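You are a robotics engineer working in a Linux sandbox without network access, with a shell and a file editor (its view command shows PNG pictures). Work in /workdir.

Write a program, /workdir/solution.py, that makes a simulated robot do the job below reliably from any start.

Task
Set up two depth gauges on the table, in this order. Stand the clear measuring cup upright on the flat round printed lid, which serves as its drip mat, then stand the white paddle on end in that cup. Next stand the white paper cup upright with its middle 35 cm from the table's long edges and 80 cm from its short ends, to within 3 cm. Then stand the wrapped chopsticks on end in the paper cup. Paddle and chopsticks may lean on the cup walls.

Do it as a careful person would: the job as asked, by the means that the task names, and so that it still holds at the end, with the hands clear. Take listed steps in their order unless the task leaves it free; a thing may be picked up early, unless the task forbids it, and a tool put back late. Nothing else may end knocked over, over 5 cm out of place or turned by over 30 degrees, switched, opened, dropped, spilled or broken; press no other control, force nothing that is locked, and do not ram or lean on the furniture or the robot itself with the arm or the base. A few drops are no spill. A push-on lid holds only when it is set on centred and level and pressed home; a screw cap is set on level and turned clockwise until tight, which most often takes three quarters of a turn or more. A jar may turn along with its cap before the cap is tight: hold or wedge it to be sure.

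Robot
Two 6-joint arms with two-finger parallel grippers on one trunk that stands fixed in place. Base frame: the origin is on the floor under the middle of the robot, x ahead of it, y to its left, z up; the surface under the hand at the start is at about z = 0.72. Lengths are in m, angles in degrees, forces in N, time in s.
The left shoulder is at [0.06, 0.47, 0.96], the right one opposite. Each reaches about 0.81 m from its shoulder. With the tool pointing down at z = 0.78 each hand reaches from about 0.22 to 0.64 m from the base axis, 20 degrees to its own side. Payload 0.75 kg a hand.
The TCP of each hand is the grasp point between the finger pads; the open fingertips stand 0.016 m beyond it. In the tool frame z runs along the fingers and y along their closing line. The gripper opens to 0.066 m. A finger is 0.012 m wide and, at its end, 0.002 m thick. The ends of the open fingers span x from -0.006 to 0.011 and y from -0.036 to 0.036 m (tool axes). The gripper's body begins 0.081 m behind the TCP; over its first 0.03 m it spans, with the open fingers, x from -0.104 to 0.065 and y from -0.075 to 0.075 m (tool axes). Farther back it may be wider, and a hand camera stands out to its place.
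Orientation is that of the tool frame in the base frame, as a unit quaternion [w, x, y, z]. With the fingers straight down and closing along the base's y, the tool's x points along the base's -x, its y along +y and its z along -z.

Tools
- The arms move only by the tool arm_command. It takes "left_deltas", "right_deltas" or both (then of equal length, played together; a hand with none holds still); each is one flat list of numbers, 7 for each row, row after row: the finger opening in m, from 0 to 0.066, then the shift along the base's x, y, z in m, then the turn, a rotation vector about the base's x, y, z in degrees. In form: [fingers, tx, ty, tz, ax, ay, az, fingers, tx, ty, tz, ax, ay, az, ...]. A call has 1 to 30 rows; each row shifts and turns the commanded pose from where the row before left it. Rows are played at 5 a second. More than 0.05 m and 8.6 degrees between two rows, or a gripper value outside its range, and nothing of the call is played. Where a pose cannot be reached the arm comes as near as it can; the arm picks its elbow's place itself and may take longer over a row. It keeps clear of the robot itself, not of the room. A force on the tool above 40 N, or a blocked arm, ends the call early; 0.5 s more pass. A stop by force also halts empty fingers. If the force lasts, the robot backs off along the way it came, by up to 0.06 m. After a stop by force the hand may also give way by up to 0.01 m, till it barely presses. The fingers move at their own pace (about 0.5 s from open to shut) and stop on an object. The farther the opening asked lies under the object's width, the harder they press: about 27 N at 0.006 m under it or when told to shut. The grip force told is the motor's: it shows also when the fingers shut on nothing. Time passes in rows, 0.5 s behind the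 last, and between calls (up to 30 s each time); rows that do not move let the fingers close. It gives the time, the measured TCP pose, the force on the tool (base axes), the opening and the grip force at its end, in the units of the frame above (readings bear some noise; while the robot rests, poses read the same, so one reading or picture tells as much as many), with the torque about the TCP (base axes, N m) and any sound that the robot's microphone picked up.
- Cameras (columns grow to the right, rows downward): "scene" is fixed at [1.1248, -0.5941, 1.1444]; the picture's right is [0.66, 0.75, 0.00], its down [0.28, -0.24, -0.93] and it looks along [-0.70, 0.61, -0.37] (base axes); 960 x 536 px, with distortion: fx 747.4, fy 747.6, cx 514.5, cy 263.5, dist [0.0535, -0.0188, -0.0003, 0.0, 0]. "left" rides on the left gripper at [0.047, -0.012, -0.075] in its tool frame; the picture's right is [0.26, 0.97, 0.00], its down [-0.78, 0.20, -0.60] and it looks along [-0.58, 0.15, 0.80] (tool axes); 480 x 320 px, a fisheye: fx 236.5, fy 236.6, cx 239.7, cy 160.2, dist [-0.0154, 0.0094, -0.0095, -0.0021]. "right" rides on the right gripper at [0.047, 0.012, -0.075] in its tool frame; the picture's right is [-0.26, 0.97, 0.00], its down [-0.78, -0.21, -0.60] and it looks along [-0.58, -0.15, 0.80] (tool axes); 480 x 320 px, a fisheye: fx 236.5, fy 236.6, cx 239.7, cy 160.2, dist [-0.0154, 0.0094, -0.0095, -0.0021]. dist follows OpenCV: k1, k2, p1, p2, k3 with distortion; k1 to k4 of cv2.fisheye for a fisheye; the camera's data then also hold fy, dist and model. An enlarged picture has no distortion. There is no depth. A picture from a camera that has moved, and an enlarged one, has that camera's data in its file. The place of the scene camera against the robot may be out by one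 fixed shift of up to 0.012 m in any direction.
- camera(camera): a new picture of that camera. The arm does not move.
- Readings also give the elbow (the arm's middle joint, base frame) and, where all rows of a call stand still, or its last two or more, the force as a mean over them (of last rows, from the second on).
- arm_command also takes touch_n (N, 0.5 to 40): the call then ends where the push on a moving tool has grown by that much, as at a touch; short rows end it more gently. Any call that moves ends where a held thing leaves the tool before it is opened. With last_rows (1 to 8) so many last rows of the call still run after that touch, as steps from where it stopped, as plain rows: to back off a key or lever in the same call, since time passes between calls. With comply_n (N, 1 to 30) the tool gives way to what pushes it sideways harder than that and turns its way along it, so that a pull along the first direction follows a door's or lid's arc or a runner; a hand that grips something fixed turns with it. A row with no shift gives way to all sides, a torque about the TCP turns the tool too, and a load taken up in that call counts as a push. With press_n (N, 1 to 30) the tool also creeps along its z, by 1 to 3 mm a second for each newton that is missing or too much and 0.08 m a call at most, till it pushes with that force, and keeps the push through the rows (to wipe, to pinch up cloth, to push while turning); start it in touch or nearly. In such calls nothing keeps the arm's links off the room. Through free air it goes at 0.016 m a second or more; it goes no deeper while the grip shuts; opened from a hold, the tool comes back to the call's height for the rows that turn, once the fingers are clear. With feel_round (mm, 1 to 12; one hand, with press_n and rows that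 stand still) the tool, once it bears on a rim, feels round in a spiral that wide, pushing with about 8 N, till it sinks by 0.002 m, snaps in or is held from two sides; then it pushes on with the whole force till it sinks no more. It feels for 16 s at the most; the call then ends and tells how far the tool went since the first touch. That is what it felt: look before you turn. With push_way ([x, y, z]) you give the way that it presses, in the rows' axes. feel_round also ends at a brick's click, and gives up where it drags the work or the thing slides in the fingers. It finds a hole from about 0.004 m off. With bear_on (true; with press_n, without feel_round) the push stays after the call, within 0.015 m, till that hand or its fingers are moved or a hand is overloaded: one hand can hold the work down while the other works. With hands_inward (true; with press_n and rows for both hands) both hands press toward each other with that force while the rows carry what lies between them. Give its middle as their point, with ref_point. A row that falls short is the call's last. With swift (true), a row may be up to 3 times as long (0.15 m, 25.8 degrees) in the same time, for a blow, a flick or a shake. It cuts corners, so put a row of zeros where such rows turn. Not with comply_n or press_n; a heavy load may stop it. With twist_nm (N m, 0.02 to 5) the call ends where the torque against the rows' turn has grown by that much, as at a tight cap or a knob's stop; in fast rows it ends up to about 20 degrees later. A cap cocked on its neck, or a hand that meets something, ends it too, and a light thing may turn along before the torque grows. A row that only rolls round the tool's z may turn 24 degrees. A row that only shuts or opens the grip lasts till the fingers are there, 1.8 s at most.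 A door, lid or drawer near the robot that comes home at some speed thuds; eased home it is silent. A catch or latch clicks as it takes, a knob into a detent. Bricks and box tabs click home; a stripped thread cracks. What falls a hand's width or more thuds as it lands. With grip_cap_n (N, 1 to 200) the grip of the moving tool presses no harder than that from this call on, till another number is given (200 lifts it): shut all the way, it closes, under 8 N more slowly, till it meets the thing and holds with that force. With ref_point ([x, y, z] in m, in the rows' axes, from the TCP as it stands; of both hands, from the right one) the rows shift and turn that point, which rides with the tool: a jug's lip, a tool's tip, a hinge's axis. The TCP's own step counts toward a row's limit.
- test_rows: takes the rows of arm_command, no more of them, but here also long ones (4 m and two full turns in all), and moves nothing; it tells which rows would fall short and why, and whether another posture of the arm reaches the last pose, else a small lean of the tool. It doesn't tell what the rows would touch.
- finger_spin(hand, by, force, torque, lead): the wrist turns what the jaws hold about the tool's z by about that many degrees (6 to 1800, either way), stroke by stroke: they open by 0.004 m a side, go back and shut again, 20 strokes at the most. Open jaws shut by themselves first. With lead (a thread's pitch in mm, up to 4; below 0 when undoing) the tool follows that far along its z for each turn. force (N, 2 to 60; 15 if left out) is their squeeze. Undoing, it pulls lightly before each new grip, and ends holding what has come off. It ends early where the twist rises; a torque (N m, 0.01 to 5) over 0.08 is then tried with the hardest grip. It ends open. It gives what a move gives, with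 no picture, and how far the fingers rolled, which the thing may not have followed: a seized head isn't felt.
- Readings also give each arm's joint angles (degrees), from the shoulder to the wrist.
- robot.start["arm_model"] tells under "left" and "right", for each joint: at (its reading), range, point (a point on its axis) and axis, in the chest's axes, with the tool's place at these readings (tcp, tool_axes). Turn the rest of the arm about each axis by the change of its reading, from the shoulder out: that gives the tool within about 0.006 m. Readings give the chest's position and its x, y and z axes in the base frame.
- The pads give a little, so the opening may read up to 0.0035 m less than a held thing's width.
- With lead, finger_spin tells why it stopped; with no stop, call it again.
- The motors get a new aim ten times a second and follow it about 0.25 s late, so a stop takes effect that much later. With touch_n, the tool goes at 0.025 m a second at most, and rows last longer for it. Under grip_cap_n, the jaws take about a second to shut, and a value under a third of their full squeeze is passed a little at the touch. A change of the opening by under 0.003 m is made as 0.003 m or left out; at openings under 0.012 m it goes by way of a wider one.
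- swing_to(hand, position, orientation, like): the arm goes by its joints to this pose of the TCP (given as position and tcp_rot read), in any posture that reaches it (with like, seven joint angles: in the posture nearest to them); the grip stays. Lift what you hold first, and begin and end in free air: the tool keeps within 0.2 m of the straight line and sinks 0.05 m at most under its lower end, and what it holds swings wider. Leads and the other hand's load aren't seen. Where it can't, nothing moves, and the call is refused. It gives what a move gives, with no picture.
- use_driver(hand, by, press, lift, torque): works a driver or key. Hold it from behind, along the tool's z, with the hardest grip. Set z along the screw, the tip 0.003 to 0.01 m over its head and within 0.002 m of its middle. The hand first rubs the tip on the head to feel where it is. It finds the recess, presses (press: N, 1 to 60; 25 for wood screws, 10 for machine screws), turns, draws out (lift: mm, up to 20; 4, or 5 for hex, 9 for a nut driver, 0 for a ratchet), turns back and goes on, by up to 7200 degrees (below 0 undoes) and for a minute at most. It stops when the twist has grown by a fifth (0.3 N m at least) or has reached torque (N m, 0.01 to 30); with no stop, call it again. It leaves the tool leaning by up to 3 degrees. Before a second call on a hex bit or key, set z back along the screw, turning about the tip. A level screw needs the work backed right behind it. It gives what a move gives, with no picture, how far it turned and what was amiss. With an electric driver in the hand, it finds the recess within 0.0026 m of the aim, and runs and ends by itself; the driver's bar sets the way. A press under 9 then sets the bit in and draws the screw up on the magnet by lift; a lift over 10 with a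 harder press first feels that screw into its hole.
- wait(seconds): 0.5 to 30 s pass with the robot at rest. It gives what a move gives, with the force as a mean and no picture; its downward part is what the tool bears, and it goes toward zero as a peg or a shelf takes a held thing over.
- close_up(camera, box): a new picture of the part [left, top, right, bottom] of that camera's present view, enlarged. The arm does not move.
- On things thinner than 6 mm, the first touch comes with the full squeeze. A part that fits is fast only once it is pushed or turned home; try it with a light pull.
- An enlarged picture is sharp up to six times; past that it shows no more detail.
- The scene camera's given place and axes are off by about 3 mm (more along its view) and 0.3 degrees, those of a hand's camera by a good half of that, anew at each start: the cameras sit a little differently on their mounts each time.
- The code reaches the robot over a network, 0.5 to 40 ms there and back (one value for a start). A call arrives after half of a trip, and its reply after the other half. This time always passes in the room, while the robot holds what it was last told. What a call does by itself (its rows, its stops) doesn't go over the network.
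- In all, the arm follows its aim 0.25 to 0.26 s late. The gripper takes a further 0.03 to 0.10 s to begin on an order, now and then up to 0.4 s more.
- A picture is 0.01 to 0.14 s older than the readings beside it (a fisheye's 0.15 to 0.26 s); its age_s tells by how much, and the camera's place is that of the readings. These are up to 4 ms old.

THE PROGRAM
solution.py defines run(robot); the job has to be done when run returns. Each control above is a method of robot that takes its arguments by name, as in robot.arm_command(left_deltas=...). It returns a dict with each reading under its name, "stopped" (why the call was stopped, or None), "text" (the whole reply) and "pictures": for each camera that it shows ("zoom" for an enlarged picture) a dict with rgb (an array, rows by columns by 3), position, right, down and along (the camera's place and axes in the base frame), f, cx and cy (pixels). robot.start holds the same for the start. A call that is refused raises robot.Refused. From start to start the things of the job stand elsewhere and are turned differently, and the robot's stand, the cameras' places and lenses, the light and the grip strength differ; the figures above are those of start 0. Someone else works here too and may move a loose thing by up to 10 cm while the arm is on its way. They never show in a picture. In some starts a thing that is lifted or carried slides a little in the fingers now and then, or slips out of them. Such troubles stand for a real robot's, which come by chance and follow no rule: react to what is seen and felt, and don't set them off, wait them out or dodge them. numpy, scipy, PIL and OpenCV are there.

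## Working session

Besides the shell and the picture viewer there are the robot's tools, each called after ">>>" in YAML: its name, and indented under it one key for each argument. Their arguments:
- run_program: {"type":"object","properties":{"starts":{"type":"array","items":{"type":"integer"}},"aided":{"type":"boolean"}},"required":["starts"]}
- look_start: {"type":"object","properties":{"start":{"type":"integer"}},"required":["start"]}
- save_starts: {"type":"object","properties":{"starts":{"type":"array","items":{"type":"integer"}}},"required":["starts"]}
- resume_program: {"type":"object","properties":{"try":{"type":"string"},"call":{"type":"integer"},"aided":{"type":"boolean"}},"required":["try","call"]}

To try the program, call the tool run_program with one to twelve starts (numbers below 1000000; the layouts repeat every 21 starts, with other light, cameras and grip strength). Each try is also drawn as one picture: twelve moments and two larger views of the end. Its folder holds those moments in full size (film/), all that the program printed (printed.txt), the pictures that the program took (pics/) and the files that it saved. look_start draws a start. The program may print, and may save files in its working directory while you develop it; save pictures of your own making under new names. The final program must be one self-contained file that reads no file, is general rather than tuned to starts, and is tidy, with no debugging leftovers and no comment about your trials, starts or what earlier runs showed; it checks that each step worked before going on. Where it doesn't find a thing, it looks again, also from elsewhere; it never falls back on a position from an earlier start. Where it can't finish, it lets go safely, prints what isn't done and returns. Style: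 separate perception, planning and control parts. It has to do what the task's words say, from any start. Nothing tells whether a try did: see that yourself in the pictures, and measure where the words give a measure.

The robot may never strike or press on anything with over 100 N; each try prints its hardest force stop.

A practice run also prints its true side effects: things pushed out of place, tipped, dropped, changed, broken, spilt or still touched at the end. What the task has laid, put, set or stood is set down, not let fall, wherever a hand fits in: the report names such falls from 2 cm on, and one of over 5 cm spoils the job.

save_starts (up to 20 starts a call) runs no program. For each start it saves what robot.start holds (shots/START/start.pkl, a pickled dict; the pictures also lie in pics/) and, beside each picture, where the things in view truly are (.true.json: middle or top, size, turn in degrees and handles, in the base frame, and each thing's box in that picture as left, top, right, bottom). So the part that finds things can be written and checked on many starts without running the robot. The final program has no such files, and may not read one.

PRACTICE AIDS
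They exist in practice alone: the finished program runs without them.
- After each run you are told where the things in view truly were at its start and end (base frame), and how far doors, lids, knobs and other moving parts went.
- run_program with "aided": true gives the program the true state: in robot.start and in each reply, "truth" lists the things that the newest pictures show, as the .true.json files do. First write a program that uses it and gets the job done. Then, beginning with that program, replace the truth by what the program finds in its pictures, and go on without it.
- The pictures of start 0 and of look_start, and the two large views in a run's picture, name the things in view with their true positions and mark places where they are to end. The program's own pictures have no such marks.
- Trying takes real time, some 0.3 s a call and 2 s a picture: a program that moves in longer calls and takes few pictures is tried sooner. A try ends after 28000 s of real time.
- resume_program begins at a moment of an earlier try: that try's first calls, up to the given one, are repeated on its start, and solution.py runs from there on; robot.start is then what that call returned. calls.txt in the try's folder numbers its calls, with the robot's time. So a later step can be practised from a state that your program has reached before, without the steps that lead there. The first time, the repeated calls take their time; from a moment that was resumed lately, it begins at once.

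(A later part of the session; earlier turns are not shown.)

View /workdir/dev/a.png

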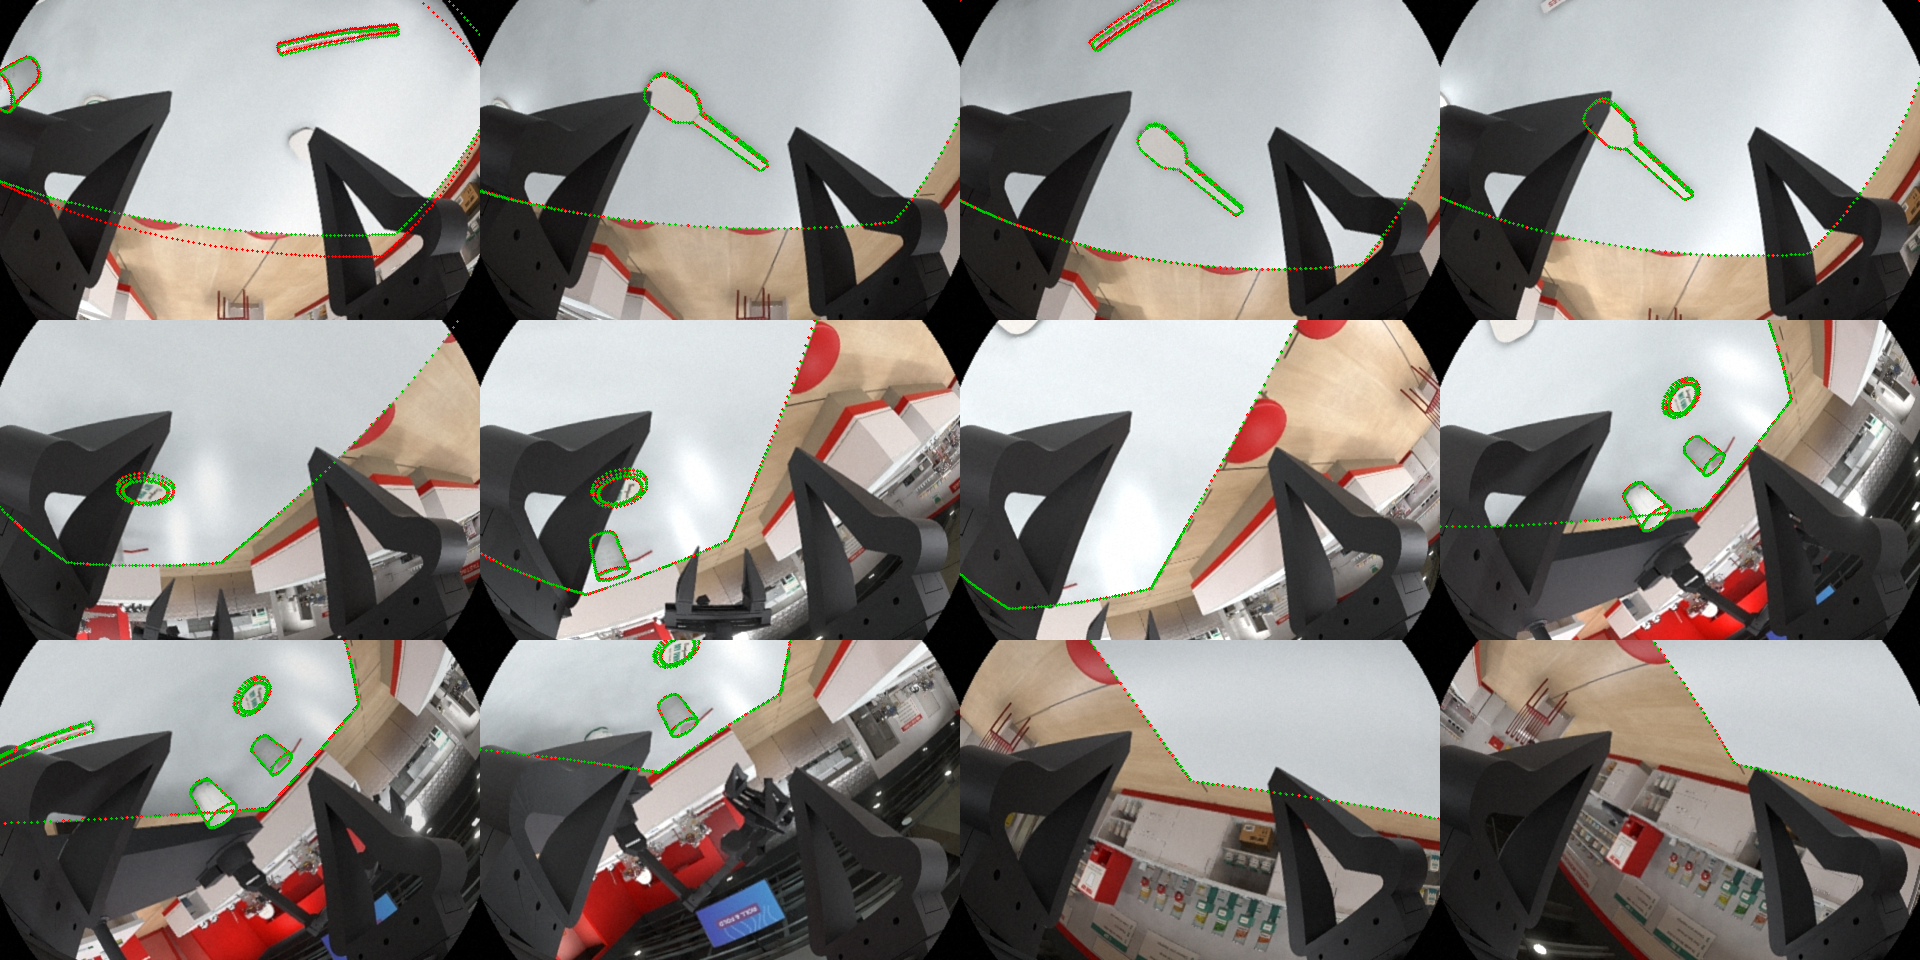

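```bash
cd /workdir && ls -la . parts dev runs && cat parts/a_head.py parts/b_things.py parts/c_kin.py
```

```text
.:
total 40
drwxr-xr-x  8 agent agent 4096 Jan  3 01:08 .
drwxr-xr-x 22 root  root  4096 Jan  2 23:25 ..
drwxr-xr-x  2 agent agent 4096 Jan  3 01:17 dev
drwxr-xr-x  2 agent agent 4096 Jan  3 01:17 parts
drwxr-xr-x  2 agent agent 4096 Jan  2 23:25 pics
drwxr-xr-x 10 agent agent 4096 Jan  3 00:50 runs
drwxr-xr-x 42 agent agent 4096 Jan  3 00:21 shots
-rw-r--r--  1 agent agent 3543 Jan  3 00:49 solution.py
drwxr-xr-x  3 agent agent 4096 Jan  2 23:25 start0

dev:
total 19028
drwxr-xr-x 2 agent agent    4096 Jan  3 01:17 .
drwxr-xr-x 8 agent agent    4096 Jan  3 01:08 ..
-rw-r--r-- 1 agent agent 2716569 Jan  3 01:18 a.png
-rw-r--r-- 1 agent agent     920 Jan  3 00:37 an1.py
-rw-r--r-- 1 agent agent    1650 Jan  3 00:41 an2.py
-rw-r--r-- 1 agent agent     971 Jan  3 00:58 an3.py
-rw-r--r-- 1 agent agent     620 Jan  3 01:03 an4.py
-rw-r--r-- 1 agent agent  459680 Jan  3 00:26 b.png
-rw-r--r-- 1 agent agent     723 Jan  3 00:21 common.py
-rw-r--r-- 1 agent agent    2723 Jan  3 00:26 exp1.py
-rw-r--r-- 1 agent agent    1749 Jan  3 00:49 exp2.py
-rw-r--r-- 1 agent agent    1418 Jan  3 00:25 geo.py
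-rw-r--r-- 1 agent agent    1794 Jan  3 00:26 kin.py
-rw-r--r-- 1 agent agent    1392 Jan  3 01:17 lib.py
-rw-r--r-- 1 agent agent 4052604 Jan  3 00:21 m0.png
-rw-r--r-- 1 agent agent 3981694 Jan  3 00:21 m1.png
-rw-r--r-- 1 agent agent 4294041 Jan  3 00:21 m2.png
-rw-r--r-- 1 agent agent 3897529 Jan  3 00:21 m3.png
-rw-r--r-- 1 agent agent    2647 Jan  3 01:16 o1.txt
-rw-r--r-- 1 agent agent    2646 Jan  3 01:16 o2.txt
-rw-r--r-- 1 agent agent    1361 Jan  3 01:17 t_cal.py
-rw-r--r-- 1 agent agent     697 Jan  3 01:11 t_scan.py

parts:
total 48
drwxr-xr-x 2 agent agent  4096 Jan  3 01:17 .
drwxr-xr-x 8 agent agent  4096 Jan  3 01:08 ..
-rw-r--r-- 1 agent agent  2730 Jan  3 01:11 a_head.py
-rw-r--r-- 1 agent agent  4282 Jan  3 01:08 b_things.py
-rw-r--r-- 1 agent agent  2997 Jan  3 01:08 c_kin.py
-rw-r--r-- 1 agent agent 12487 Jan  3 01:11 d_picture.py
-rw-r--r-- 1 agent agent  6932 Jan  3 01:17 e_belief.py

runs:
total 40
drwxr-xr-x 10 agent agent 4096 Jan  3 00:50 .
drwxr-xr-x  8 agent agent 4096 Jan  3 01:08 ..
drwxr-xr-x  4 agent agent 4096 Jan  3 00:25 003_start0
drwxr-xr-x  4 agent agent 4096 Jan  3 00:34 004_start0
drwxr-xr-x  4 agent agent 4096 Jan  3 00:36 004_start6
drwxr-xr-x  4 agent agent 4096 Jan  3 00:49 005_start0
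drwxr-xr-x  4 agent agent 4096 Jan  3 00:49 005_start6
drwxr-xr-x  4 agent agent 4096 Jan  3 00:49 005_start7
drwxr-xr-x  4 agent agent 4096 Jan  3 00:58 006_start6
drwxr-xr-x  4 agent agent 4096 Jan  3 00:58 006_start7
"""Set up two depth gauges: a paddle in a measuring cup on a lid, and chopsticks
in a paper cup in the middle of the table.

Perception fits the things' outlines to the edges in pictures. Every fit feeds one
Kalman filter, which holds the things' poses and the errors of arms and cameras.
Planning chooses grasps and clear paths. Control plays them on the soft arms.
The job does the steps in their order and checks each one by sight.

Poses are 4 x 4 matrices, lengths are in metres and angles in radians.
"""
import itertools
from functools import cached_property

import cv2
import numpy as np
from scipy.spatial.transform import Rotation

SIDES = ("left", "right")
X, Y, Z = 0, 1, 2
DEG = np.pi / 180
TABLE_Z = 0.72


class Setback(Exception):
    """An action did not work out; the step has to look again and start over."""


# ======================================================================================
# Geometry
# ======================================================================================

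def shift(x=0.0, y=0.0, z=0.0):
    """Translation(s); the arguments broadcast."""
    offset = np.stack(np.broadcast_arrays(x, y, z), -1)
    pose = np.tile(np.eye(4), offset.shape[:-1] + (1, 1))
    pose[..., :3, 3] = offset
    return pose


def turn(axis, angle):
    """Rotation(s) about a coordinate axis."""
    pose = np.tile(np.eye(4), np.shape(angle) + (1, 1))
    i, j = (axis + 1) % 3, (axis + 2) % 3
    pose[..., i, i] = pose[..., j, j] = np.cos(angle)
    pose[..., j, i] = np.sin(angle)
    pose[..., i, j] = -np.sin(angle)
    return pose


def nudge(step):
    """Pose(s) from six numbers each: a shift and a rotation vector."""
    step = np.asarray(step, float)
    pose = shift(step[..., 0], step[..., 1], step[..., 2])
    pose[..., :3, :3] = Rotation.from_rotvec(step[..., 3:]).as_matrix()
    return pose


def step_between(start, end):
    """The six numbers with start @ nudge(step) == end."""
    change = np.linalg.inv(start) @ end
    return np.r_[change[:3, 3], Rotation.from_matrix(change[:3, :3]).as_rotvec()]


def moved(pose, points):
    """Points (n x 3) carried by pose(s)."""
    return points @ np.swapaxes(pose[..., :3, :3], -1, -2) + pose[..., None, :3, 3]


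def length(vectors):
    return np.linalg.norm(vectors, axis=-1)


def unit(vectors):
    return vectors / (length(vectors)[..., None] + 1e-12)


def heading(vector):
    return np.arctan2(vector[..., 1], vector[..., 0])


def ring(radius, z, count):
    """Points on a level circle, and its tangents there."""
    angle = np.linspace(0, 2 * np.pi, count, endpoint=False)
    cos, sin = np.cos(angle), np.sin(angle)
    return np.c_[radius * cos, radius * sin, np.full(count, z)], np.c_[-sin, cos, 0 * cos]


# ======================================================================================
# The things. outline(eye) gives points and tangents of the edges seen from a place.
# ======================================================================================

class Cup:
    """An open cone; its origin is the middle of its foot."""
    is_round = True

    def __init__(self, name, foot, top, height, tint):
        self.name, self.foot, self.top, self.height, self.tint = name, foot, top, height, tint
        self.slope = np.arctan2(top - foot, height)
        self.hull = np.vstack([ring(foot, 0, 12)[0], ring(top, height, 12)[0]])
        band = ring(foot, 0.004, 24)[0]
        self.tinted = band[band[:, X] > foot / 2]

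    def radius_at(self, z):
        return self.foot + (self.top - self.foot) * z / self.height

    def outline(self, eye):
        toward = unit(eye * [1, 1, 0])
        grazing = self.radius_at(eye[Z]) / (length(eye[:2]) + 1e-9)
        rim, foot = ring(self.top, self.height, 56), ring(self.foot, 0, 40)
        near = foot[0] @ toward > grazing * self.foot
        points, tangents = [rim[0], foot[0][near]], [rim[1], foot[1][near]]
        if abs(grazing) < 1:
            z = np.linspace(0.05, 0.95, 18) * self.height
            for angle in heading(eye) + np.arccos(grazing) * np.array([-1, 1]):
                line = np.c_[np.outer(self.radius_at(z), [np.cos(angle), np.sin(angle)]), z]
                points.append(line)
                tangents.append(np.tile(unit(line[1] - line[0]), (len(z), 1)))
        return np.vstack(points), np.vstack(tangents)


class Lid:
    """A flat disc with a printed ring; its origin is the middle of its underside."""
    name, is_round, tint = "lid", True, "green"
    radius, height = 0.05, 0.0065
    hull = ring(radius, height, 12)[0]
    tinted = ring(0.0393, height, 24)[0]

    def outline(self, eye):
        foot = ring(self.radius, 0, 40)
        near = foot[0] @ eye > self.radius ** 2
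        edges = [ring(radius, self.height, 40) for radius in (0.038, 0.0405, 0.0483)]
        edges.append((foot[0][near], foot[1][near]))
        return tuple(np.vstack(part) for part in zip(*edges))


class Slab:
    """A flat thing, mirror-symmetric about its x axis; z runs from 0 to its height."""
    is_round = False

    def __init__(self, name, profile, height, spacing, tint=None, tinted=(0, 0)):
        self.name, self.height, self.tint = name, height, tint
        self.half_length, self.half_width = np.max(profile, axis=0)
        self.tinted = np.linspace([tinted[0], 0, height], [tinted[1], 0, height], 12)
        side = np.c_[profile, np.zeros(len(profile))]
        self.hull = np.vstack([side * [1, -1, 1], side[::-1]])
        points, tangents = [], []
        for start, end in zip(self.hull, np.roll(self.hull, -1, axis=0)):
            count = round(length(end - start) / spacing)
            points += [start + (end - start) * (i + 0.5) / count for i in range(count)]
            tangents += [unit(end - start)] * count
        self.border, self.tangents = np.array(points), np.array(tangents)

    def outline(self, eye):
        facing = np.sum(np.cross(self.tangents, [0, 0, 1]) * (eye - self.border), axis=1) > 0
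        upper, lower = facing | (eye[Z] > self.height), facing | (eye[Z] < 0)
        lower &= self.height > 0
        return (np.vstack([self.border[upper] + [0, 0, self.height], self.border[lower]]),
                np.vstack([self.tangents[upper], self.tangents[lower]]))


TABLE = Slab("table", [(-0.8, 0.35), (0.8, 0.35)], height=0, spacing=0.015)
LID = Lid()
MEASURING_CUP = Cup("measuring cup", foot=0.032, top=0.039, height=0.09, tint=None)
PAPER_CUP = Cup("paper cup", foot=0.033, top=0.045, height=0.105, tint="green")
PADDLE = Slab("paddle", [(-0.11, 0.009), (0.03, 0.009), (0.03, 0.0115), (0.05, 0.027),
                         (0.092, 0.027), (0.101, 0.024), (0.107, 0.018), (0.11, 0.009)],
              height=0.008, spacing=0.004, tint="cream", tinted=(-0.1, 0.1))
CHOPSTICKS = Slab("chopsticks", [(-0.105, 0.006), (-0.025, 0.006), (-0.025, 0.0072),
                                 (0.105, 0.0072)],
                  height=0.005, spacing=0.004, tint="wood", tinted=(-0.1, -0.03))
THINGS = (LID, PAPER_CUP, MEASURING_CUP, PADDLE, CHOPSTICKS)


# ======================================================================================
# The arms' geometry
# ======================================================================================

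class Linkage:
    """Kinematics of one arm: waist, shoulder, elbow and a roll-pitch-roll wrist."""
    USED = [0, 1, 3, 4, 5, 6]

    def __init__(self, start, side):
        model = start["arm_model"][side]
        shoulder, elbow, wrist = np.array(model["point"])[[1, 3, 5]]
        self.base = shoulder + start["chest position"]
        self.upper, self.fore = length(elbow - shoulder), length(wrist - elbow)
        self.tool = length(model["tcp"] - wrist)
        mirror = np.sign(model["axis"][0][Z])
        self.signs = np.array([mirror, 1, 1, mirror, 1, mirror])
        self.limits = np.array(model["range"])[self.USED].T * DEG
        waist, lift = self.joints(model["at"])[:2]
        outward = (elbow - shoulder) @ [np.cos(waist), np.sin(waist), 0]
        self.crank = np.arctan2(outward, elbow[Z] - shoulder[Z]) - lift

    def joints(self, reading):
        return np.array(reading)[self.USED] * self.signs * DEG

    def frames(self, joints):
        """Frames at the shoulder, elbow, wrist and TCP; each z runs along the arm."""
        q = np.moveaxis(np.asarray(joints), -1, 0)
        shoulder = shift(*self.base) @ turn(Z, q[0]) @ turn(Y, q[1] + self.crank)
        elbow = shoulder @ shift(z=self.upper) @ turn(Y, q[2] - self.crank)
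        wrist = elbow @ shift(z=self.fore) @ turn(Z, q[3]) @ turn(Y, q[4])
        return shoulder, elbow, wrist, wrist @ turn(Z, q[5]) @ shift(z=self.tool)

    def tcp(self, joints):
        return self.frames(joints)[-1]

    def solve(self, pose):
        """Joints for TCP pose(s), elbow up and wrist bent down; NaN out of reach."""
        wrist = pose[..., :3, 3] - pose[..., :3, Z] * self.tool - self.base
        cos = (length(wrist) ** 2 - self.upper ** 2 - self.fore ** 2) / (2 * self.upper * self.fore)
        bend = np.arccos(np.where(np.abs(cos) < 1, cos, np.nan))
        lift = (np.arctan2(length(wrist[..., :2]), wrist[..., Z])
                - np.arctan2(self.fore * np.sin(bend), self.upper + self.fore * cos))
        rest = turn(Y, -lift - bend) @ turn(Z, -heading(wrist)) @ pose
        return np.stack([heading(wrist), lift - self.crank, bend + self.crank,
                         heading(rest[..., :3, Z]), np.arccos(np.clip(rest[..., Z, Z], -1, 1)),
                         np.arctan2(rest[..., Z, Y], -rest[..., Z, X])], -1)

    def levers(self, joints):
        """The lever that weight at the hand has on each joint."""
        shoulder, elbow, wrist, tcp = self.frames(joints)
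        load = moved(tcp, np.array([[-0.02, 0, -0.09]]))[..., 0, :]
        axes = [(shoulder, Y), (elbow, Y), (elbow, Z), (wrist, Y), (wrist, Z)]
        levers = [np.cross(frame[..., :3, axis], load - frame[..., :3, 3])[..., Z]
                  for frame, axis in axes]
        return np.stack([0 * levers[0]] + levers, -1)
```

```bash
cd /workdir && cat parts/d_picture.py parts/e_belief.py
```

```text
# ======================================================================================
# Perception: pictures and outline fitting
# ======================================================================================

class Picture:
    """One picture with its lens and its edges, indexed by direction."""
    BINS = 12

    def __init__(self, camera, data):
        self.camera = camera
        self.pose = shift(*data["position"])
        axes = np.array([data["right"], data["down"], data["along"]]).T
        self.pose[:3, :3] = Rotation.from_matrix(axes).as_matrix()
        self.focal = np.array([data["f"], data.get("fy", data["f"])], float)
        self.centre = np.array([data["cx"], data["cy"]], float) - 0.5
        self.lens, self.distortion = data.get("model"), data.get("dist")
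        rgb = np.asarray(data["rgb"], np.float32)
        if camera == "scene" and self.lens is None:
            rgb = cv2.resize(rgb, None, fx=0.5, fy=0.5, interpolation=cv2.INTER_AREA)
            self.focal, self.centre = self.focal / 2, (self.centre - 0.5) / 2
        self.rgb, self.size = rgb, np.array(rgb.shape[1::-1])

    @cached_property
    def dark(self):
        """Where the robot's black parts are."""
        grey = cv2.GaussianBlur(self.rgb, (0, 0), 1).max(axis=2)
        return grey < 0.38 * np.percentile(grey, 90)

    @cached_property
    def hidden(self):
        """Where no edge can be expected. A hand's own fingers are always in front."""
        grow = cv2.erode if self.camera == "scene" else cv2.dilate
        return grow(np.uint8(self.dark), np.ones((5, 5))) > 0

    @cached_property
    def edges(self):
        """Edge mask and edge normals; brightness and hue count by their own grain."""
        mix = np.float32([[1 / 3, 1 / 3, 1 / 3], [1, 0, -1], [-0.5, 1, -0.5]])
        smooth = cv2.GaussianBlur(self.rgb @ mix.T, (0, 0), 1.0)
        smooth[..., 1:] = cv2.GaussianBlur(smooth[..., 1:], (0, 0), 0.8)
        dx, dy = (cv2.Sobel(smooth, cv2.CV_32F, *order) / 8 for order in ((1, 0), (0, 1)))
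        grain = np.percentile(np.hypot(dx, dy)[~self.dark], 30, axis=0)
        grain = np.float32(np.clip(grain, [0.22, 0.12, 0.12], [0.6, 0.35, 0.35]))
        dx, dy = dx / grain, dy / grain
        xx, yy, xy = (dx * dx).sum(2), (dy * dy).sum(2), (dx * dy).sum(2)
        contrast = np.sqrt((xx + yy + np.hypot(xx - yy, 2 * xy)) / 2)
        contrast -= 0.7 * cv2.morphologyEx(contrast, cv2.MORPH_OPEN, np.ones((9, 9)))  # shading
        normal = np.arctan2(cv2.blur(2 * xy, (3, 3)), cv2.blur(xx - yy, (3, 3))) / 2
        dx, dy = (np.int16(20 * contrast * part(normal)) for part in (np.cos, np.sin))
        return (cv2.Canny(dx, dy, 20 * 3.0, 20 * 5.0, L2gradient=True) > 0) & ~self.hidden, normal

    @cached_property
    def nearest_edge(self):
        return self._index(self.edges[0])

    @cached_property
    def nearest_border(self):
        """Like nearest_edge, for the edges round the table top alone."""
        return self._index(self.edges[0] & (cv2.dilate(np.uint8(self.top), np.ones((13, 13))) > 0))

    def _index(self, edges):
        """For each direction and pixel, the nearest of these edges that runs that way."""
        index = []
        for angle in np.arange(self.BINS, dtype=np.float32) * np.pi / self.BINS:
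            alike = edges & (np.abs(np.cos(self.edges[1] - angle)) > np.cos(20 * DEG))
            alike[0, 0] = True
            label = cv2.distanceTransformWithLabels(
                np.uint8(~alike), cv2.DIST_L2, 5, labelType=cv2.DIST_LABEL_PIXEL)[1]
            index.append(np.int16(np.argwhere(alike)[:, ::-1])[label - 1])
        return np.array(index)

    @cached_property
    def top(self):
        """The bare table top: the plain, pale areas that lie before the robot."""
        plain = cv2.erode(np.uint8(~(self.edges[0] | self.dark)), np.ones((7, 7)))
        plain &= np.ptp(self.rgb, axis=2) < 0.24 * self.rgb.max(axis=2) + 0.2 * np.maximum(
            self.rgb[..., 2] - self.rgb[..., 0], 0)
        count, areas = cv2.connectedComponents(plain)
        before = np.array(list(itertools.product(
            np.arange(0.3, 0.72, 0.02), np.arange(-0.6, 0.6, 0.02), [TABLE_Z])))
        cells, inside = self.cells(self.project(moved(np.linalg.inv(self.pose), before)))
        votes = np.bincount(areas[cells][inside], minlength=count)
        votes[0] = 0
        return (votes > max(3, 0.1 * votes.max()))[areas]

    def tint(self, name, pixels):
        """The share of these pixels that have a tint, against the picture's pale parts."""
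        logs = np.log(self.rgb + 8)
        pale = ~self.dark & (np.ptp(logs, axis=2) < 0.3)
        red, green, blue = np.moveaxis(logs - np.median(logs[pale][::16], axis=0), -1, 0)
        mask = {"green": green - red > 0.07, "wood": red - blue > 0.25,
                "cream": (red - blue > 0.015) & (red - blue < 0.25)}[name]
        reach = 5 if name == "green" else 1
        return cv2.dilate(np.uint8(mask), np.ones((reach, reach)))[self.cells(pixels)[0]].mean(-1)

    def project(self, points):
        """Pixels of points given in the camera's frame."""
        k = self.distortion
        x, y, z = np.moveaxis(points, -1, 0)
        if self.lens == "fisheye":
            off_axis = np.hypot(x, y) + 1e-9
            angle = np.minimum(np.arctan2(off_axis, z), 1.4)
            scale = angle * np.polyval([*k[3::-1], 1], angle ** 2) / off_axis
        else:
            scale = 1 / np.maximum(z, 1e-3)
            if self.lens is not None:
                squared = np.minimum((x * x + y * y) * scale ** 2, 2)
                scale = scale * np.polyval([k[4], k[1], k[0], 1], squared)
        return np.stack([x * scale, y * scale], -1) * self.focal + self.centre

    def cells(self, pixels):
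        """Array indices of pixels, and which of them lie in the picture."""
        kept = np.clip(pixels, 2, self.size - 3)
        column, row = np.moveaxis((kept + 0.5).astype(int), -1, 0)
        return (row, column), (kept == pixels).all(-1)


class Fit:
    """The best match of a thing's outline near an expected pose in the camera's frame.

    spread is the covariance of that pose's error, as a nudge. Afterwards: pose is the
    fitted pose, seen the share of the outline in view, support the share of that which
    lies on edges, and surprise the squared Mahalanobis distance from the expectation.
    information and pull are the edges' evidence on the nudge, in information form.
    """
    TOLERANCE = 2.0
    INDEPENDENT_EDGES = 14

    def __init__(self, picture, thing, expected, spread, guesses=1500):
        self.picture, self.expected = picture, expected
        self.index = picture.nearest_border if thing is TABLE else picture.nearest_edge
        self.points, self.tangents = thing.outline(np.linalg.inv(expected)[:3, 3])
        self.prior = np.linalg.inv(spread + 1e-10 * np.eye(6))
        steps = np.random.default_rng(0).multivariate_normal(np.zeros(6), 1.7 * spread, guesses)
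        steps[0] = 0
        pixels, _, _, gaps, visible = self._match(steps)
        scatter = length(pixels - pixels[0])[visible]
        tolerance = np.clip(np.median(scatter) / 3 if scatter.size else 0, 3, 14)
        steps = steps[np.argsort(-self._merit(steps, gaps, visible, tolerance))[:guesses // 50]]
        for width in np.geomspace(tolerance, self.TOLERANCE, 7):
            steps = self._improve(steps, width)[0]
        merit = self._merit(steps, *self._match(steps)[3:], self.TOLERANCE)
        step = steps[[np.argmax(merit)]]
        eye = np.linalg.inv(expected @ nudge(step[0]))[:3, 3]
        self.points, self.tangents = thing.outline(eye)
        for _ in range(4):
            step, information, pull = self._improve(step, self.TOLERANCE)
        gaps, visible = self._match(step)[3:]
        self.step, self.information, self.pull = step[0], information[0], pull[0]
        self.pose = expected @ nudge(self.step)
        self.seen = visible.mean()
        self.support = np.sum(visible & (gaps < self.TOLERANCE)) / max(visible.sum(), 1)
        self.surprise = self.step @ self.prior @ self.step

    def _match(self, steps):
        return match_edges(self.picture, self.index, self.expected @ nudge(steps),
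                           self.points, self.tangents)

    def _merit(self, steps, gaps, visible, tolerance):
        agreement = visible * (np.exp(-(gaps / tolerance) ** 2) - 0.35)
        surprise = np.einsum("ki,ij,kj->k", steps, self.prior, steps)
        return agreement.sum(1) / max(visible.sum(1).max(), 1) - 0.003 * surprise

    def _improve(self, steps, width):
        """One robust Gauss-Newton round for each of the steps."""
        pixels, normals, offsets, gaps, visible = self._match(steps)
        poses = self.expected @ nudge((steps[:, None] + 1e-5 * np.eye(6)).reshape(-1, 6))
        places = moved(poses.reshape(-1, 6, 4, 4), self.points)
        slopes = np.einsum("kjnc,knc->knj", self.picture.project(places) - pixels[:, None],
                           normals) / 1e-5
        weights = visible * np.exp(-(gaps / width) ** 2)
        weights *= np.minimum(self.INDEPENDENT_EDGES / (weights.sum(1, keepdims=True) + 1e-9), 0.3)
        weights /= (width / 4) ** 2 + (0.0004 * self.picture.focal[0] / length(places[:, 0])) ** 2
        information = np.einsum("kni,kn,knj->kij", slopes, weights, slopes)
        pull = (np.einsum("kni,kn->ki", slopes, weights * offsets)
                + np.einsum("kij,kj->ki", information, steps))
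        return np.linalg.solve(information + self.prior, pull[..., None])[..., 0], information, pull


def match_edges(picture, index, poses, points, tangents):
    """Lay an outline on a picture at each pose. Gives its pixels and normals, the way to
    the nearest like edge along the normal, the distance to it, and what is in view."""
    pixels = picture.project(moved(poses, points))
    along = picture.project(moved(poses, points + 1e-4 * tangents)) - pixels
    normals = unit(along[..., ::-1] * [1, -1])
    bins = np.round(heading(normals) * picture.BINS / np.pi).astype(int) % picture.BINS
    cells, inside = picture.cells(pixels)
    way = index[(bins, *cells)] - pixels
    return pixels, normals, np.sum(way * normals, -1), length(way), inside & ~picture.hidden[cells]


def scan_table(picture, camera, table, thing):
    """Search the whole table for a thing. Gives likely poses, the best first."""
    spots = moved(table, np.array(list(itertools.product(
        np.arange(-TABLE.half_length, TABLE.half_length, 0.007),
        np.arange(-TABLE.half_width, TABLE.half_width, 0.007), [0]))))
    view = np.linalg.inv(camera)
    middles = moved(view, spots + [0, 0, thing.height / 2])
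    cells, inside = picture.cells(picture.project(middles))
    scale = picture.focal[0] / length(middles)
    clear = cv2.distanceTransform(np.uint8(~picture.edges[0]), cv2.DIST_L2, 3)[cells]
    busy = inside & ~picture.dark[cells] & (clear < (0.04 if thing.is_round else 0.008) * scale)
    spots, scale = spots[busy], scale[busy, None]
    if not len(spots):
        return []
    if thing.is_round:
        toward = camera[:3, 3] - spots
        eye = np.array([np.median(length(toward[:, :2])), 0, toward[0, Z]])
        yaws = [heading(toward)]
    else:
        eye, yaws = np.array([0, 0, 1.0]), np.arange(0, 360, 6) * DEG
    points, tangents = (part[::3] for part in thing.outline(eye))
    poses = np.array([shift(*spots.T) @ turn(Z, yaw) for yaw in yaws])
    merits = []
    for batch in view @ poses:
        gaps, visible = match_edges(picture, picture.nearest_edge, batch, points, tangents)[3:]
        merits.append(np.mean(visible * (np.exp(-(gaps / (0.006 * scale)) ** 2) - 0.35), 1))
    order = np.argsort(-np.ravel(merits))[:3000]
    poses, merits = poses.reshape(-1, 4, 4)[order], np.ravel(merits)[order]

    def tint(pose):
        return picture.tint(thing.tint, picture.project(moved(pose, thing.tinted))) if thing.tint else 0

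    poses = poses[np.argsort(-merits - 0.25 * tint(view @ poses))]
    spread = np.diag([0.006, 0.006, 0.003, 0, 0, 0 if thing.is_round else 3 * DEG]) ** 2
    found = []
    while len(poses) and len(found) < 5:
        fit = Fit(picture, thing, view @ poses[0], spread, guesses=200)
        found.append((fit.seen * (fit.support - 0.35) + 0.25 * tint(fit.pose), camera @ fit.pose))
        apart = length(poses[:, :3, 3] - poses[0, :3, 3]) > 0.025
        poses = poses[apart | (poses[:, :3, X] @ poses[0, :3, X] < 0.9)]
    return sorted(found, key=lambda item: -item[0])


# ======================================================================================
# Perception: what is believed about things, arms and cameras
# ======================================================================================

class Belief:
    """A Kalman filter over the things' poses and the errors of arms and cameras.

    An arm's error is an offset and a sag of each joint, a shift of its base, and a small
    rest at the hand that is forgotten as the posture changes.
    """
    ARM_ERRORS = {"offset": np.array([1.2, 1.2, 1.5, 3.0, 3.0, 3.0]) * DEG,
                  "sag": np.array([0, 1.5, 1.5, 5, 5, 15]) * DEG,
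                  "base": [0.012] * 3,
                  "rest": [0.0015] * 3 + [0.4 * DEG] * 3,
                  "mount": [0.0015] * 3 + [0.2 * DEG] * 3}
    SCENE_ERROR = [0.007] * 3 + [0.3 * DEG] * 3

    def __init__(self, linkages):
        self.linkages = linkages
        blocks = {"scene": self.SCENE_ERROR, **{thing: [0] * 6 for thing in (TABLE, *THINGS)}}
        blocks.update({(side, name): sigmas
                       for side in SIDES for name, sigmas in self.ARM_ERRORS.items()})
        ends = np.cumsum([len(sigmas) for sigmas in blocks.values()])
        self.at = {key: slice(end - len(blocks[key]), end) for key, end in zip(blocks, ends)}
        self.mean = np.zeros(ends[-1])
        self.cov = np.diag(np.concatenate(list(blocks.values())) ** 2)
        self.joints, self.anchor, self.holder = {}, {}, {}
        for side in SIDES:
            self._trust_plain_posture(side)

    def _trust_plain_posture(self, side):
        """With the fingers pointing down, the TCP is read right to some millimetres."""
        linkage = self.linkages[side]
        read = shift(0.45, linkage.base[Y] / 2, 0.8) @ turn(Y, np.pi)
        joints = linkage.solve(read)
        slopes = self._slopes(lambda state: self.hand(side, joints, state), [side])
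        self._update(slopes, np.diag([1, 1, 1, 0, 0, 0]) / 0.005 ** 2, np.zeros(6))

    # -- poses -------------------------------------------------------------------------

    def _bend(self, side, joints, state):
        return (state[self.at[side, "offset"]]
                + state[self.at[side, "sag"]] * self.linkages[side].levers(joints))

    def hand(self, side, joints=None, state=None):
        """Where the TCP truly is at these joint readings."""
        joints = self.joints[side] if joints is None else joints
        state = self.mean if state is None else state
        tcp = self.linkages[side].tcp(joints + self._bend(side, joints, state))
        return shift(*state[self.at[side, "base"]]) @ tcp @ nudge(state[self.at[side, "rest"]])

    def joints_for(self, side, pose):
        """The joint readings at which the TCP truly is at the pose(s)."""
        tcp = (shift(*-self.mean[self.at[side, "base"]]) @ pose
               @ np.linalg.inv(nudge(self.mean[self.at[side, "rest"]])))
        joints = self.linkages[side].solve(tcp)
        return joints - self._bend(side, joints, self.mean)

    def camera(self, picture, state=None):
        """Where the camera of a picture that was just taken truly is."""
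        state = self.mean if state is None else state
        side = picture.camera
        if side == "scene":
            return picture.pose @ nudge(state[self.at["scene"]])
        mount = np.linalg.inv(self.linkages[side].tcp(self.joints[side])) @ picture.pose
        return self.hand(side, state=state) @ mount @ nudge(state[self.at[side, "mount"]])

    def pose(self, thing, state=None):
        state = self.mean if state is None else state
        pose = self.anchor[thing] @ nudge(state[self.at[thing]])
        return self.hand(self.holder[thing], state=state) @ pose if self.holder[thing] else pose

    def grasp(self, thing):
        """The TCP in the frame of the thing that it holds."""
        return np.linalg.inv(self.pose(thing)) @ self.hand(self.holder[thing])

    def doubt(self, thing):
        """Standard deviations of a thing's pose, in its own axes."""
        return np.sqrt(np.diag(self.cov)[self.at[thing]])

    # -- changes -----------------------------------------------------------------------

    def note_joints(self, side, joints):
        kept = np.exp(-length(joints - self.joints.get(side, joints)) / (40 * DEG))
        at = self.at[side, "rest"]
        self.mean[at] *= kept
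        self.cov[at] *= kept
        self.cov[:, at] *= kept
        self.cov[at, at] += (1 - kept ** 2) * np.diag(self.ARM_ERRORS["rest"]) ** 2
        self.joints[side] = joints

    def assume(self, thing, pose, sigmas, holder=None):
        """Forget all about a thing and put it at a pose, loose or in a hand."""
        at = self.at[thing]
        self.mean[at] = self.cov[at] = self.cov[:, at] = 0
        self.cov[at, at] = np.diag(sigmas) ** 2
        self.holder[thing] = holder
        self.anchor[thing] = np.linalg.inv(self.hand(holder)) @ pose if holder else pose

    def loosen(self, thing, sigmas, pivot=np.eye(4)):
        """Allow for a thing having moved, by a nudge of the pivot frame."""
        back = np.linalg.inv(pivot)
        ways = np.array([step_between(np.eye(4), pivot @ nudge(step) @ back)
                         for step in np.diag(sigmas) * 1e-3]) / 1e-3
        self.cov[self.at[thing], self.at[thing]] += ways.T @ ways

    def expect(self, picture, thing):
        """A thing's pose in a camera's frame, its covariance, and its slopes by the state."""
        def relative(state):
            return np.linalg.inv(self.camera(picture, state)) @ self.pose(thing, state)

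        slopes = self._slopes(relative, [thing, picture.camera, self.holder[thing]])
        return relative(self.mean), slopes @ self.cov @ slopes.T, slopes

    def absorb(self, fit, slopes):
        """Take in a fit, allowing for the outline not being quite the thing's own."""
        misfit = np.diag([0.0005] * 3 + [0.15 * DEG] * 3) ** 2
        soften = np.linalg.inv(np.eye(6) + fit.information @ misfit)
        self._update(slopes, soften @ fit.information, soften @ fit.pull)

    def _update(self, slopes, information, pull):
        gain = self.cov @ slopes.T @ np.linalg.inv(
            np.eye(6) + information @ slopes @ self.cov @ slopes.T)
        self.mean = self.mean + gain @ pull
        cov = self.cov - gain @ information @ slopes @ self.cov
        self.cov = (cov + cov.T) / 2

    def _slopes(self, pose_of, owners):
        """How a pose is nudged by each part of the state that belongs to the owners."""
        pose, slopes = pose_of(self.mean), np.zeros((6, len(self.mean)))
        for key, at in self.at.items():
            if (key[0] if isinstance(key, tuple) else key) in owners:
                for index in range(at.start, at.stop):
                    state = self.mean.copy()
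                    state[index] += 1e-6
                    slopes[:, index] = step_between(pose, pose_of(state)) / 1e-6
        return slopes
```

```bash
cd /workdir && cat dev/common.py dev/lib.py dev/t_scan.py dev/t_cal.py
```

```text
import pickle, json, numpy as np, cv2
def load(s):
    return pickle.load(open(f'/workdir/shots/{s}/start.pkl','rb'))
def truth(s):
    T={}
    for c in ('scene','left','right'):
        for t in json.load(open(f'/workdir/shots/{s}/pics/000_{c}.true.json'))['things']:
            T.setdefault(t['name'],dict(t)); T[t['name']].setdefault('cams',[]).append(c)
    return T
def montage(ims,cols,path):
    h=max(i.shape[0] for i in ims); w=max(i.shape[1] for i in ims)
    rows=(len(ims)+cols-1)//cols
    M=np.zeros((rows*h,cols*w,3),np.uint8)
    for k,i in enumerate(ims):
        if i.ndim==2: i=np.dstack([i]*3)
        M[k//cols*h:k//cols*h+i.shape[0],k%cols*w:k%cols*w+i.shape[1]]=i
    cv2.imwrite(path,M[...,::-1])
import glob,os
for _f in sorted(glob.glob('/workdir/parts/*.py')): exec(compile(open(_f).read(),_f,'exec'),globals())
from common import *
np.set_printoptions(precision=1,suppress=True,linewidth=220,sign=' ',floatmode='fixed')
NAMES={'measuring cup':MEASURING_CUP,'paper cup':PAPER_CUP,'moulded cup lid':LID,'mixing paddle':PADDLE,'wrapped chopsticks':CHOPSTICKS,'first drawing table':TABLE}
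def true_poses(T):
    if isinstance(T,list): T={t['name']:t for t in T}
    out={}
    for n,t in T.items():
        if n in NAMES:
            c=t.get('centre',t.get('top')); th=NAMES[n]
            out[th]=shift(c[0],c[1],t['foot_top_z'][0] if 'foot_top_z' in t else .72)@turn(Z,(t['yaw']+(90 if th is TABLE else 0))*DEG)
    return out
def draw(pic,items,scale=1,edges=True):
    im=np.uint8(pic.rgb).copy()
    if edges: im[pic.edges]=(0,0,255)
    im=cv2.resize(im,None,fx=scale,fy=scale,interpolation=cv2.INTER_NEAREST if edges else cv2.INTER_LINEAR)
    for th,rel,col in items:
        px=pic.project(moved(rel,th.outline(np.linalg.inv(rel)[:3,3])[0]))
        for p in px:
            if np.abs(p).max()<5000: cv2.circle(im,tuple(int(round(v)) for v in (p+.5)*scale-.5),1,col,-1)
    return im
def read_q(L,r,side):
    w,x,y,z=r[side+'_tcp_rot']; T=shift(*r[side+'_position']); T[:3,:3]=Rotation.from_quat([x,y,z,w]).as_matrix()
    return L[side].solve(T)
MM=np.array([1000]*3+[1/DEG]*3)
from lib import *
import time,sys
for s in range(int(sys.argv[1]),int(sys.argv[2])):
    p=Picture('scene',load(s)['pictures']['scene']); T=true_poses(truth(s if s!=1 else 22)); out='%2d'%s; t=time.time()
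    for th in THINGS:
        F=scan_table(p,p.pose,T[TABLE],th)
        ok=[length(f[1][:2,3]-T[th][:2,3])<0.04 and (th.is_round or f[1][:3,0]@T[th][:3,0]>.9) for f in F]
        good=max([f[0] for f,o in zip(F,ok) if o],default=-1); bad=max([f[0] for f,o in zip(F,ok) if not o],default=-1)
        e=(F[0][1][:3,3]-T[th][:3,3])*1000
        out+=' | %s %.2f/%.2f%s %3.0f %3.0f'%(th.name[:3],good,bad,'!' if good<bad+.05 else ' ',e[0],e[1])
    print(out,'%.0fs'%(time.time()-t),flush=True)
from lib import *
import sys,time
run=sys.argv[1]
log=pickle.load(open(f'../runs/{run}/log.pkl','rb')); st=log[0][2]
L={s:Linkage(st,s) for s in SIDES}; B=Belief(L)
for th,p in true_poses(st['truth']).items(): B.assume(th,p,[.0004,.0004,.0002,0,0,0 if th.is_round or th is TABLE else .3*DEG])
ims=[]
for n,kw,r,_ in log:
    if 'left_position' in r:
        for s in SIDES: B.note_joints(s,read_q(L,r,s))
    for c,d in r.get('pictures',{}).items():
        if c!=sys.argv[2]: continue
        p=Picture(c,d); items=[]; out=''
        for th in (TABLE,*THINGS):
            e,S,H=B.expect(p,th)
            px=p.project(moved(e,th.outline(np.linalg.inv(e)[:3,3])[0])); cells,ins=p.cells(px)
            if (ins&~p.hidden[cells]).mean()<(0.04 if th is TABLE else .4): continue
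            f=Fit(p,th,e,S); ok=f.support>.65 and f.surprise<30 and f.seen>(0.04 if th is TABLE else .4)
            out+=' %s %.2f %.2f %4.1f%s|'%(th.name[:3],f.seen,f.support,f.surprise,' ' if ok else '!')
            items+=[(th,e,(255,0,0)),(th,f.pose,(0,200,0))]
            if ok: B.absorb(f,H)
        print(len(ims),B.mean[B.at[c,'rest']]*MM,out); ims.append(draw(p,items,edges=False))
c=sys.argv[2]
sd=np.sqrt(np.diag(B.cov))
for k,m in (('offset',1/DEG),('sag',1/DEG),('base',1000),('mount',MM)): print(k,B.mean[B.at[c,k]]*m,sd[B.at[c,k]]*m)
montage(ims[::2][:12],4,'a.png')
```

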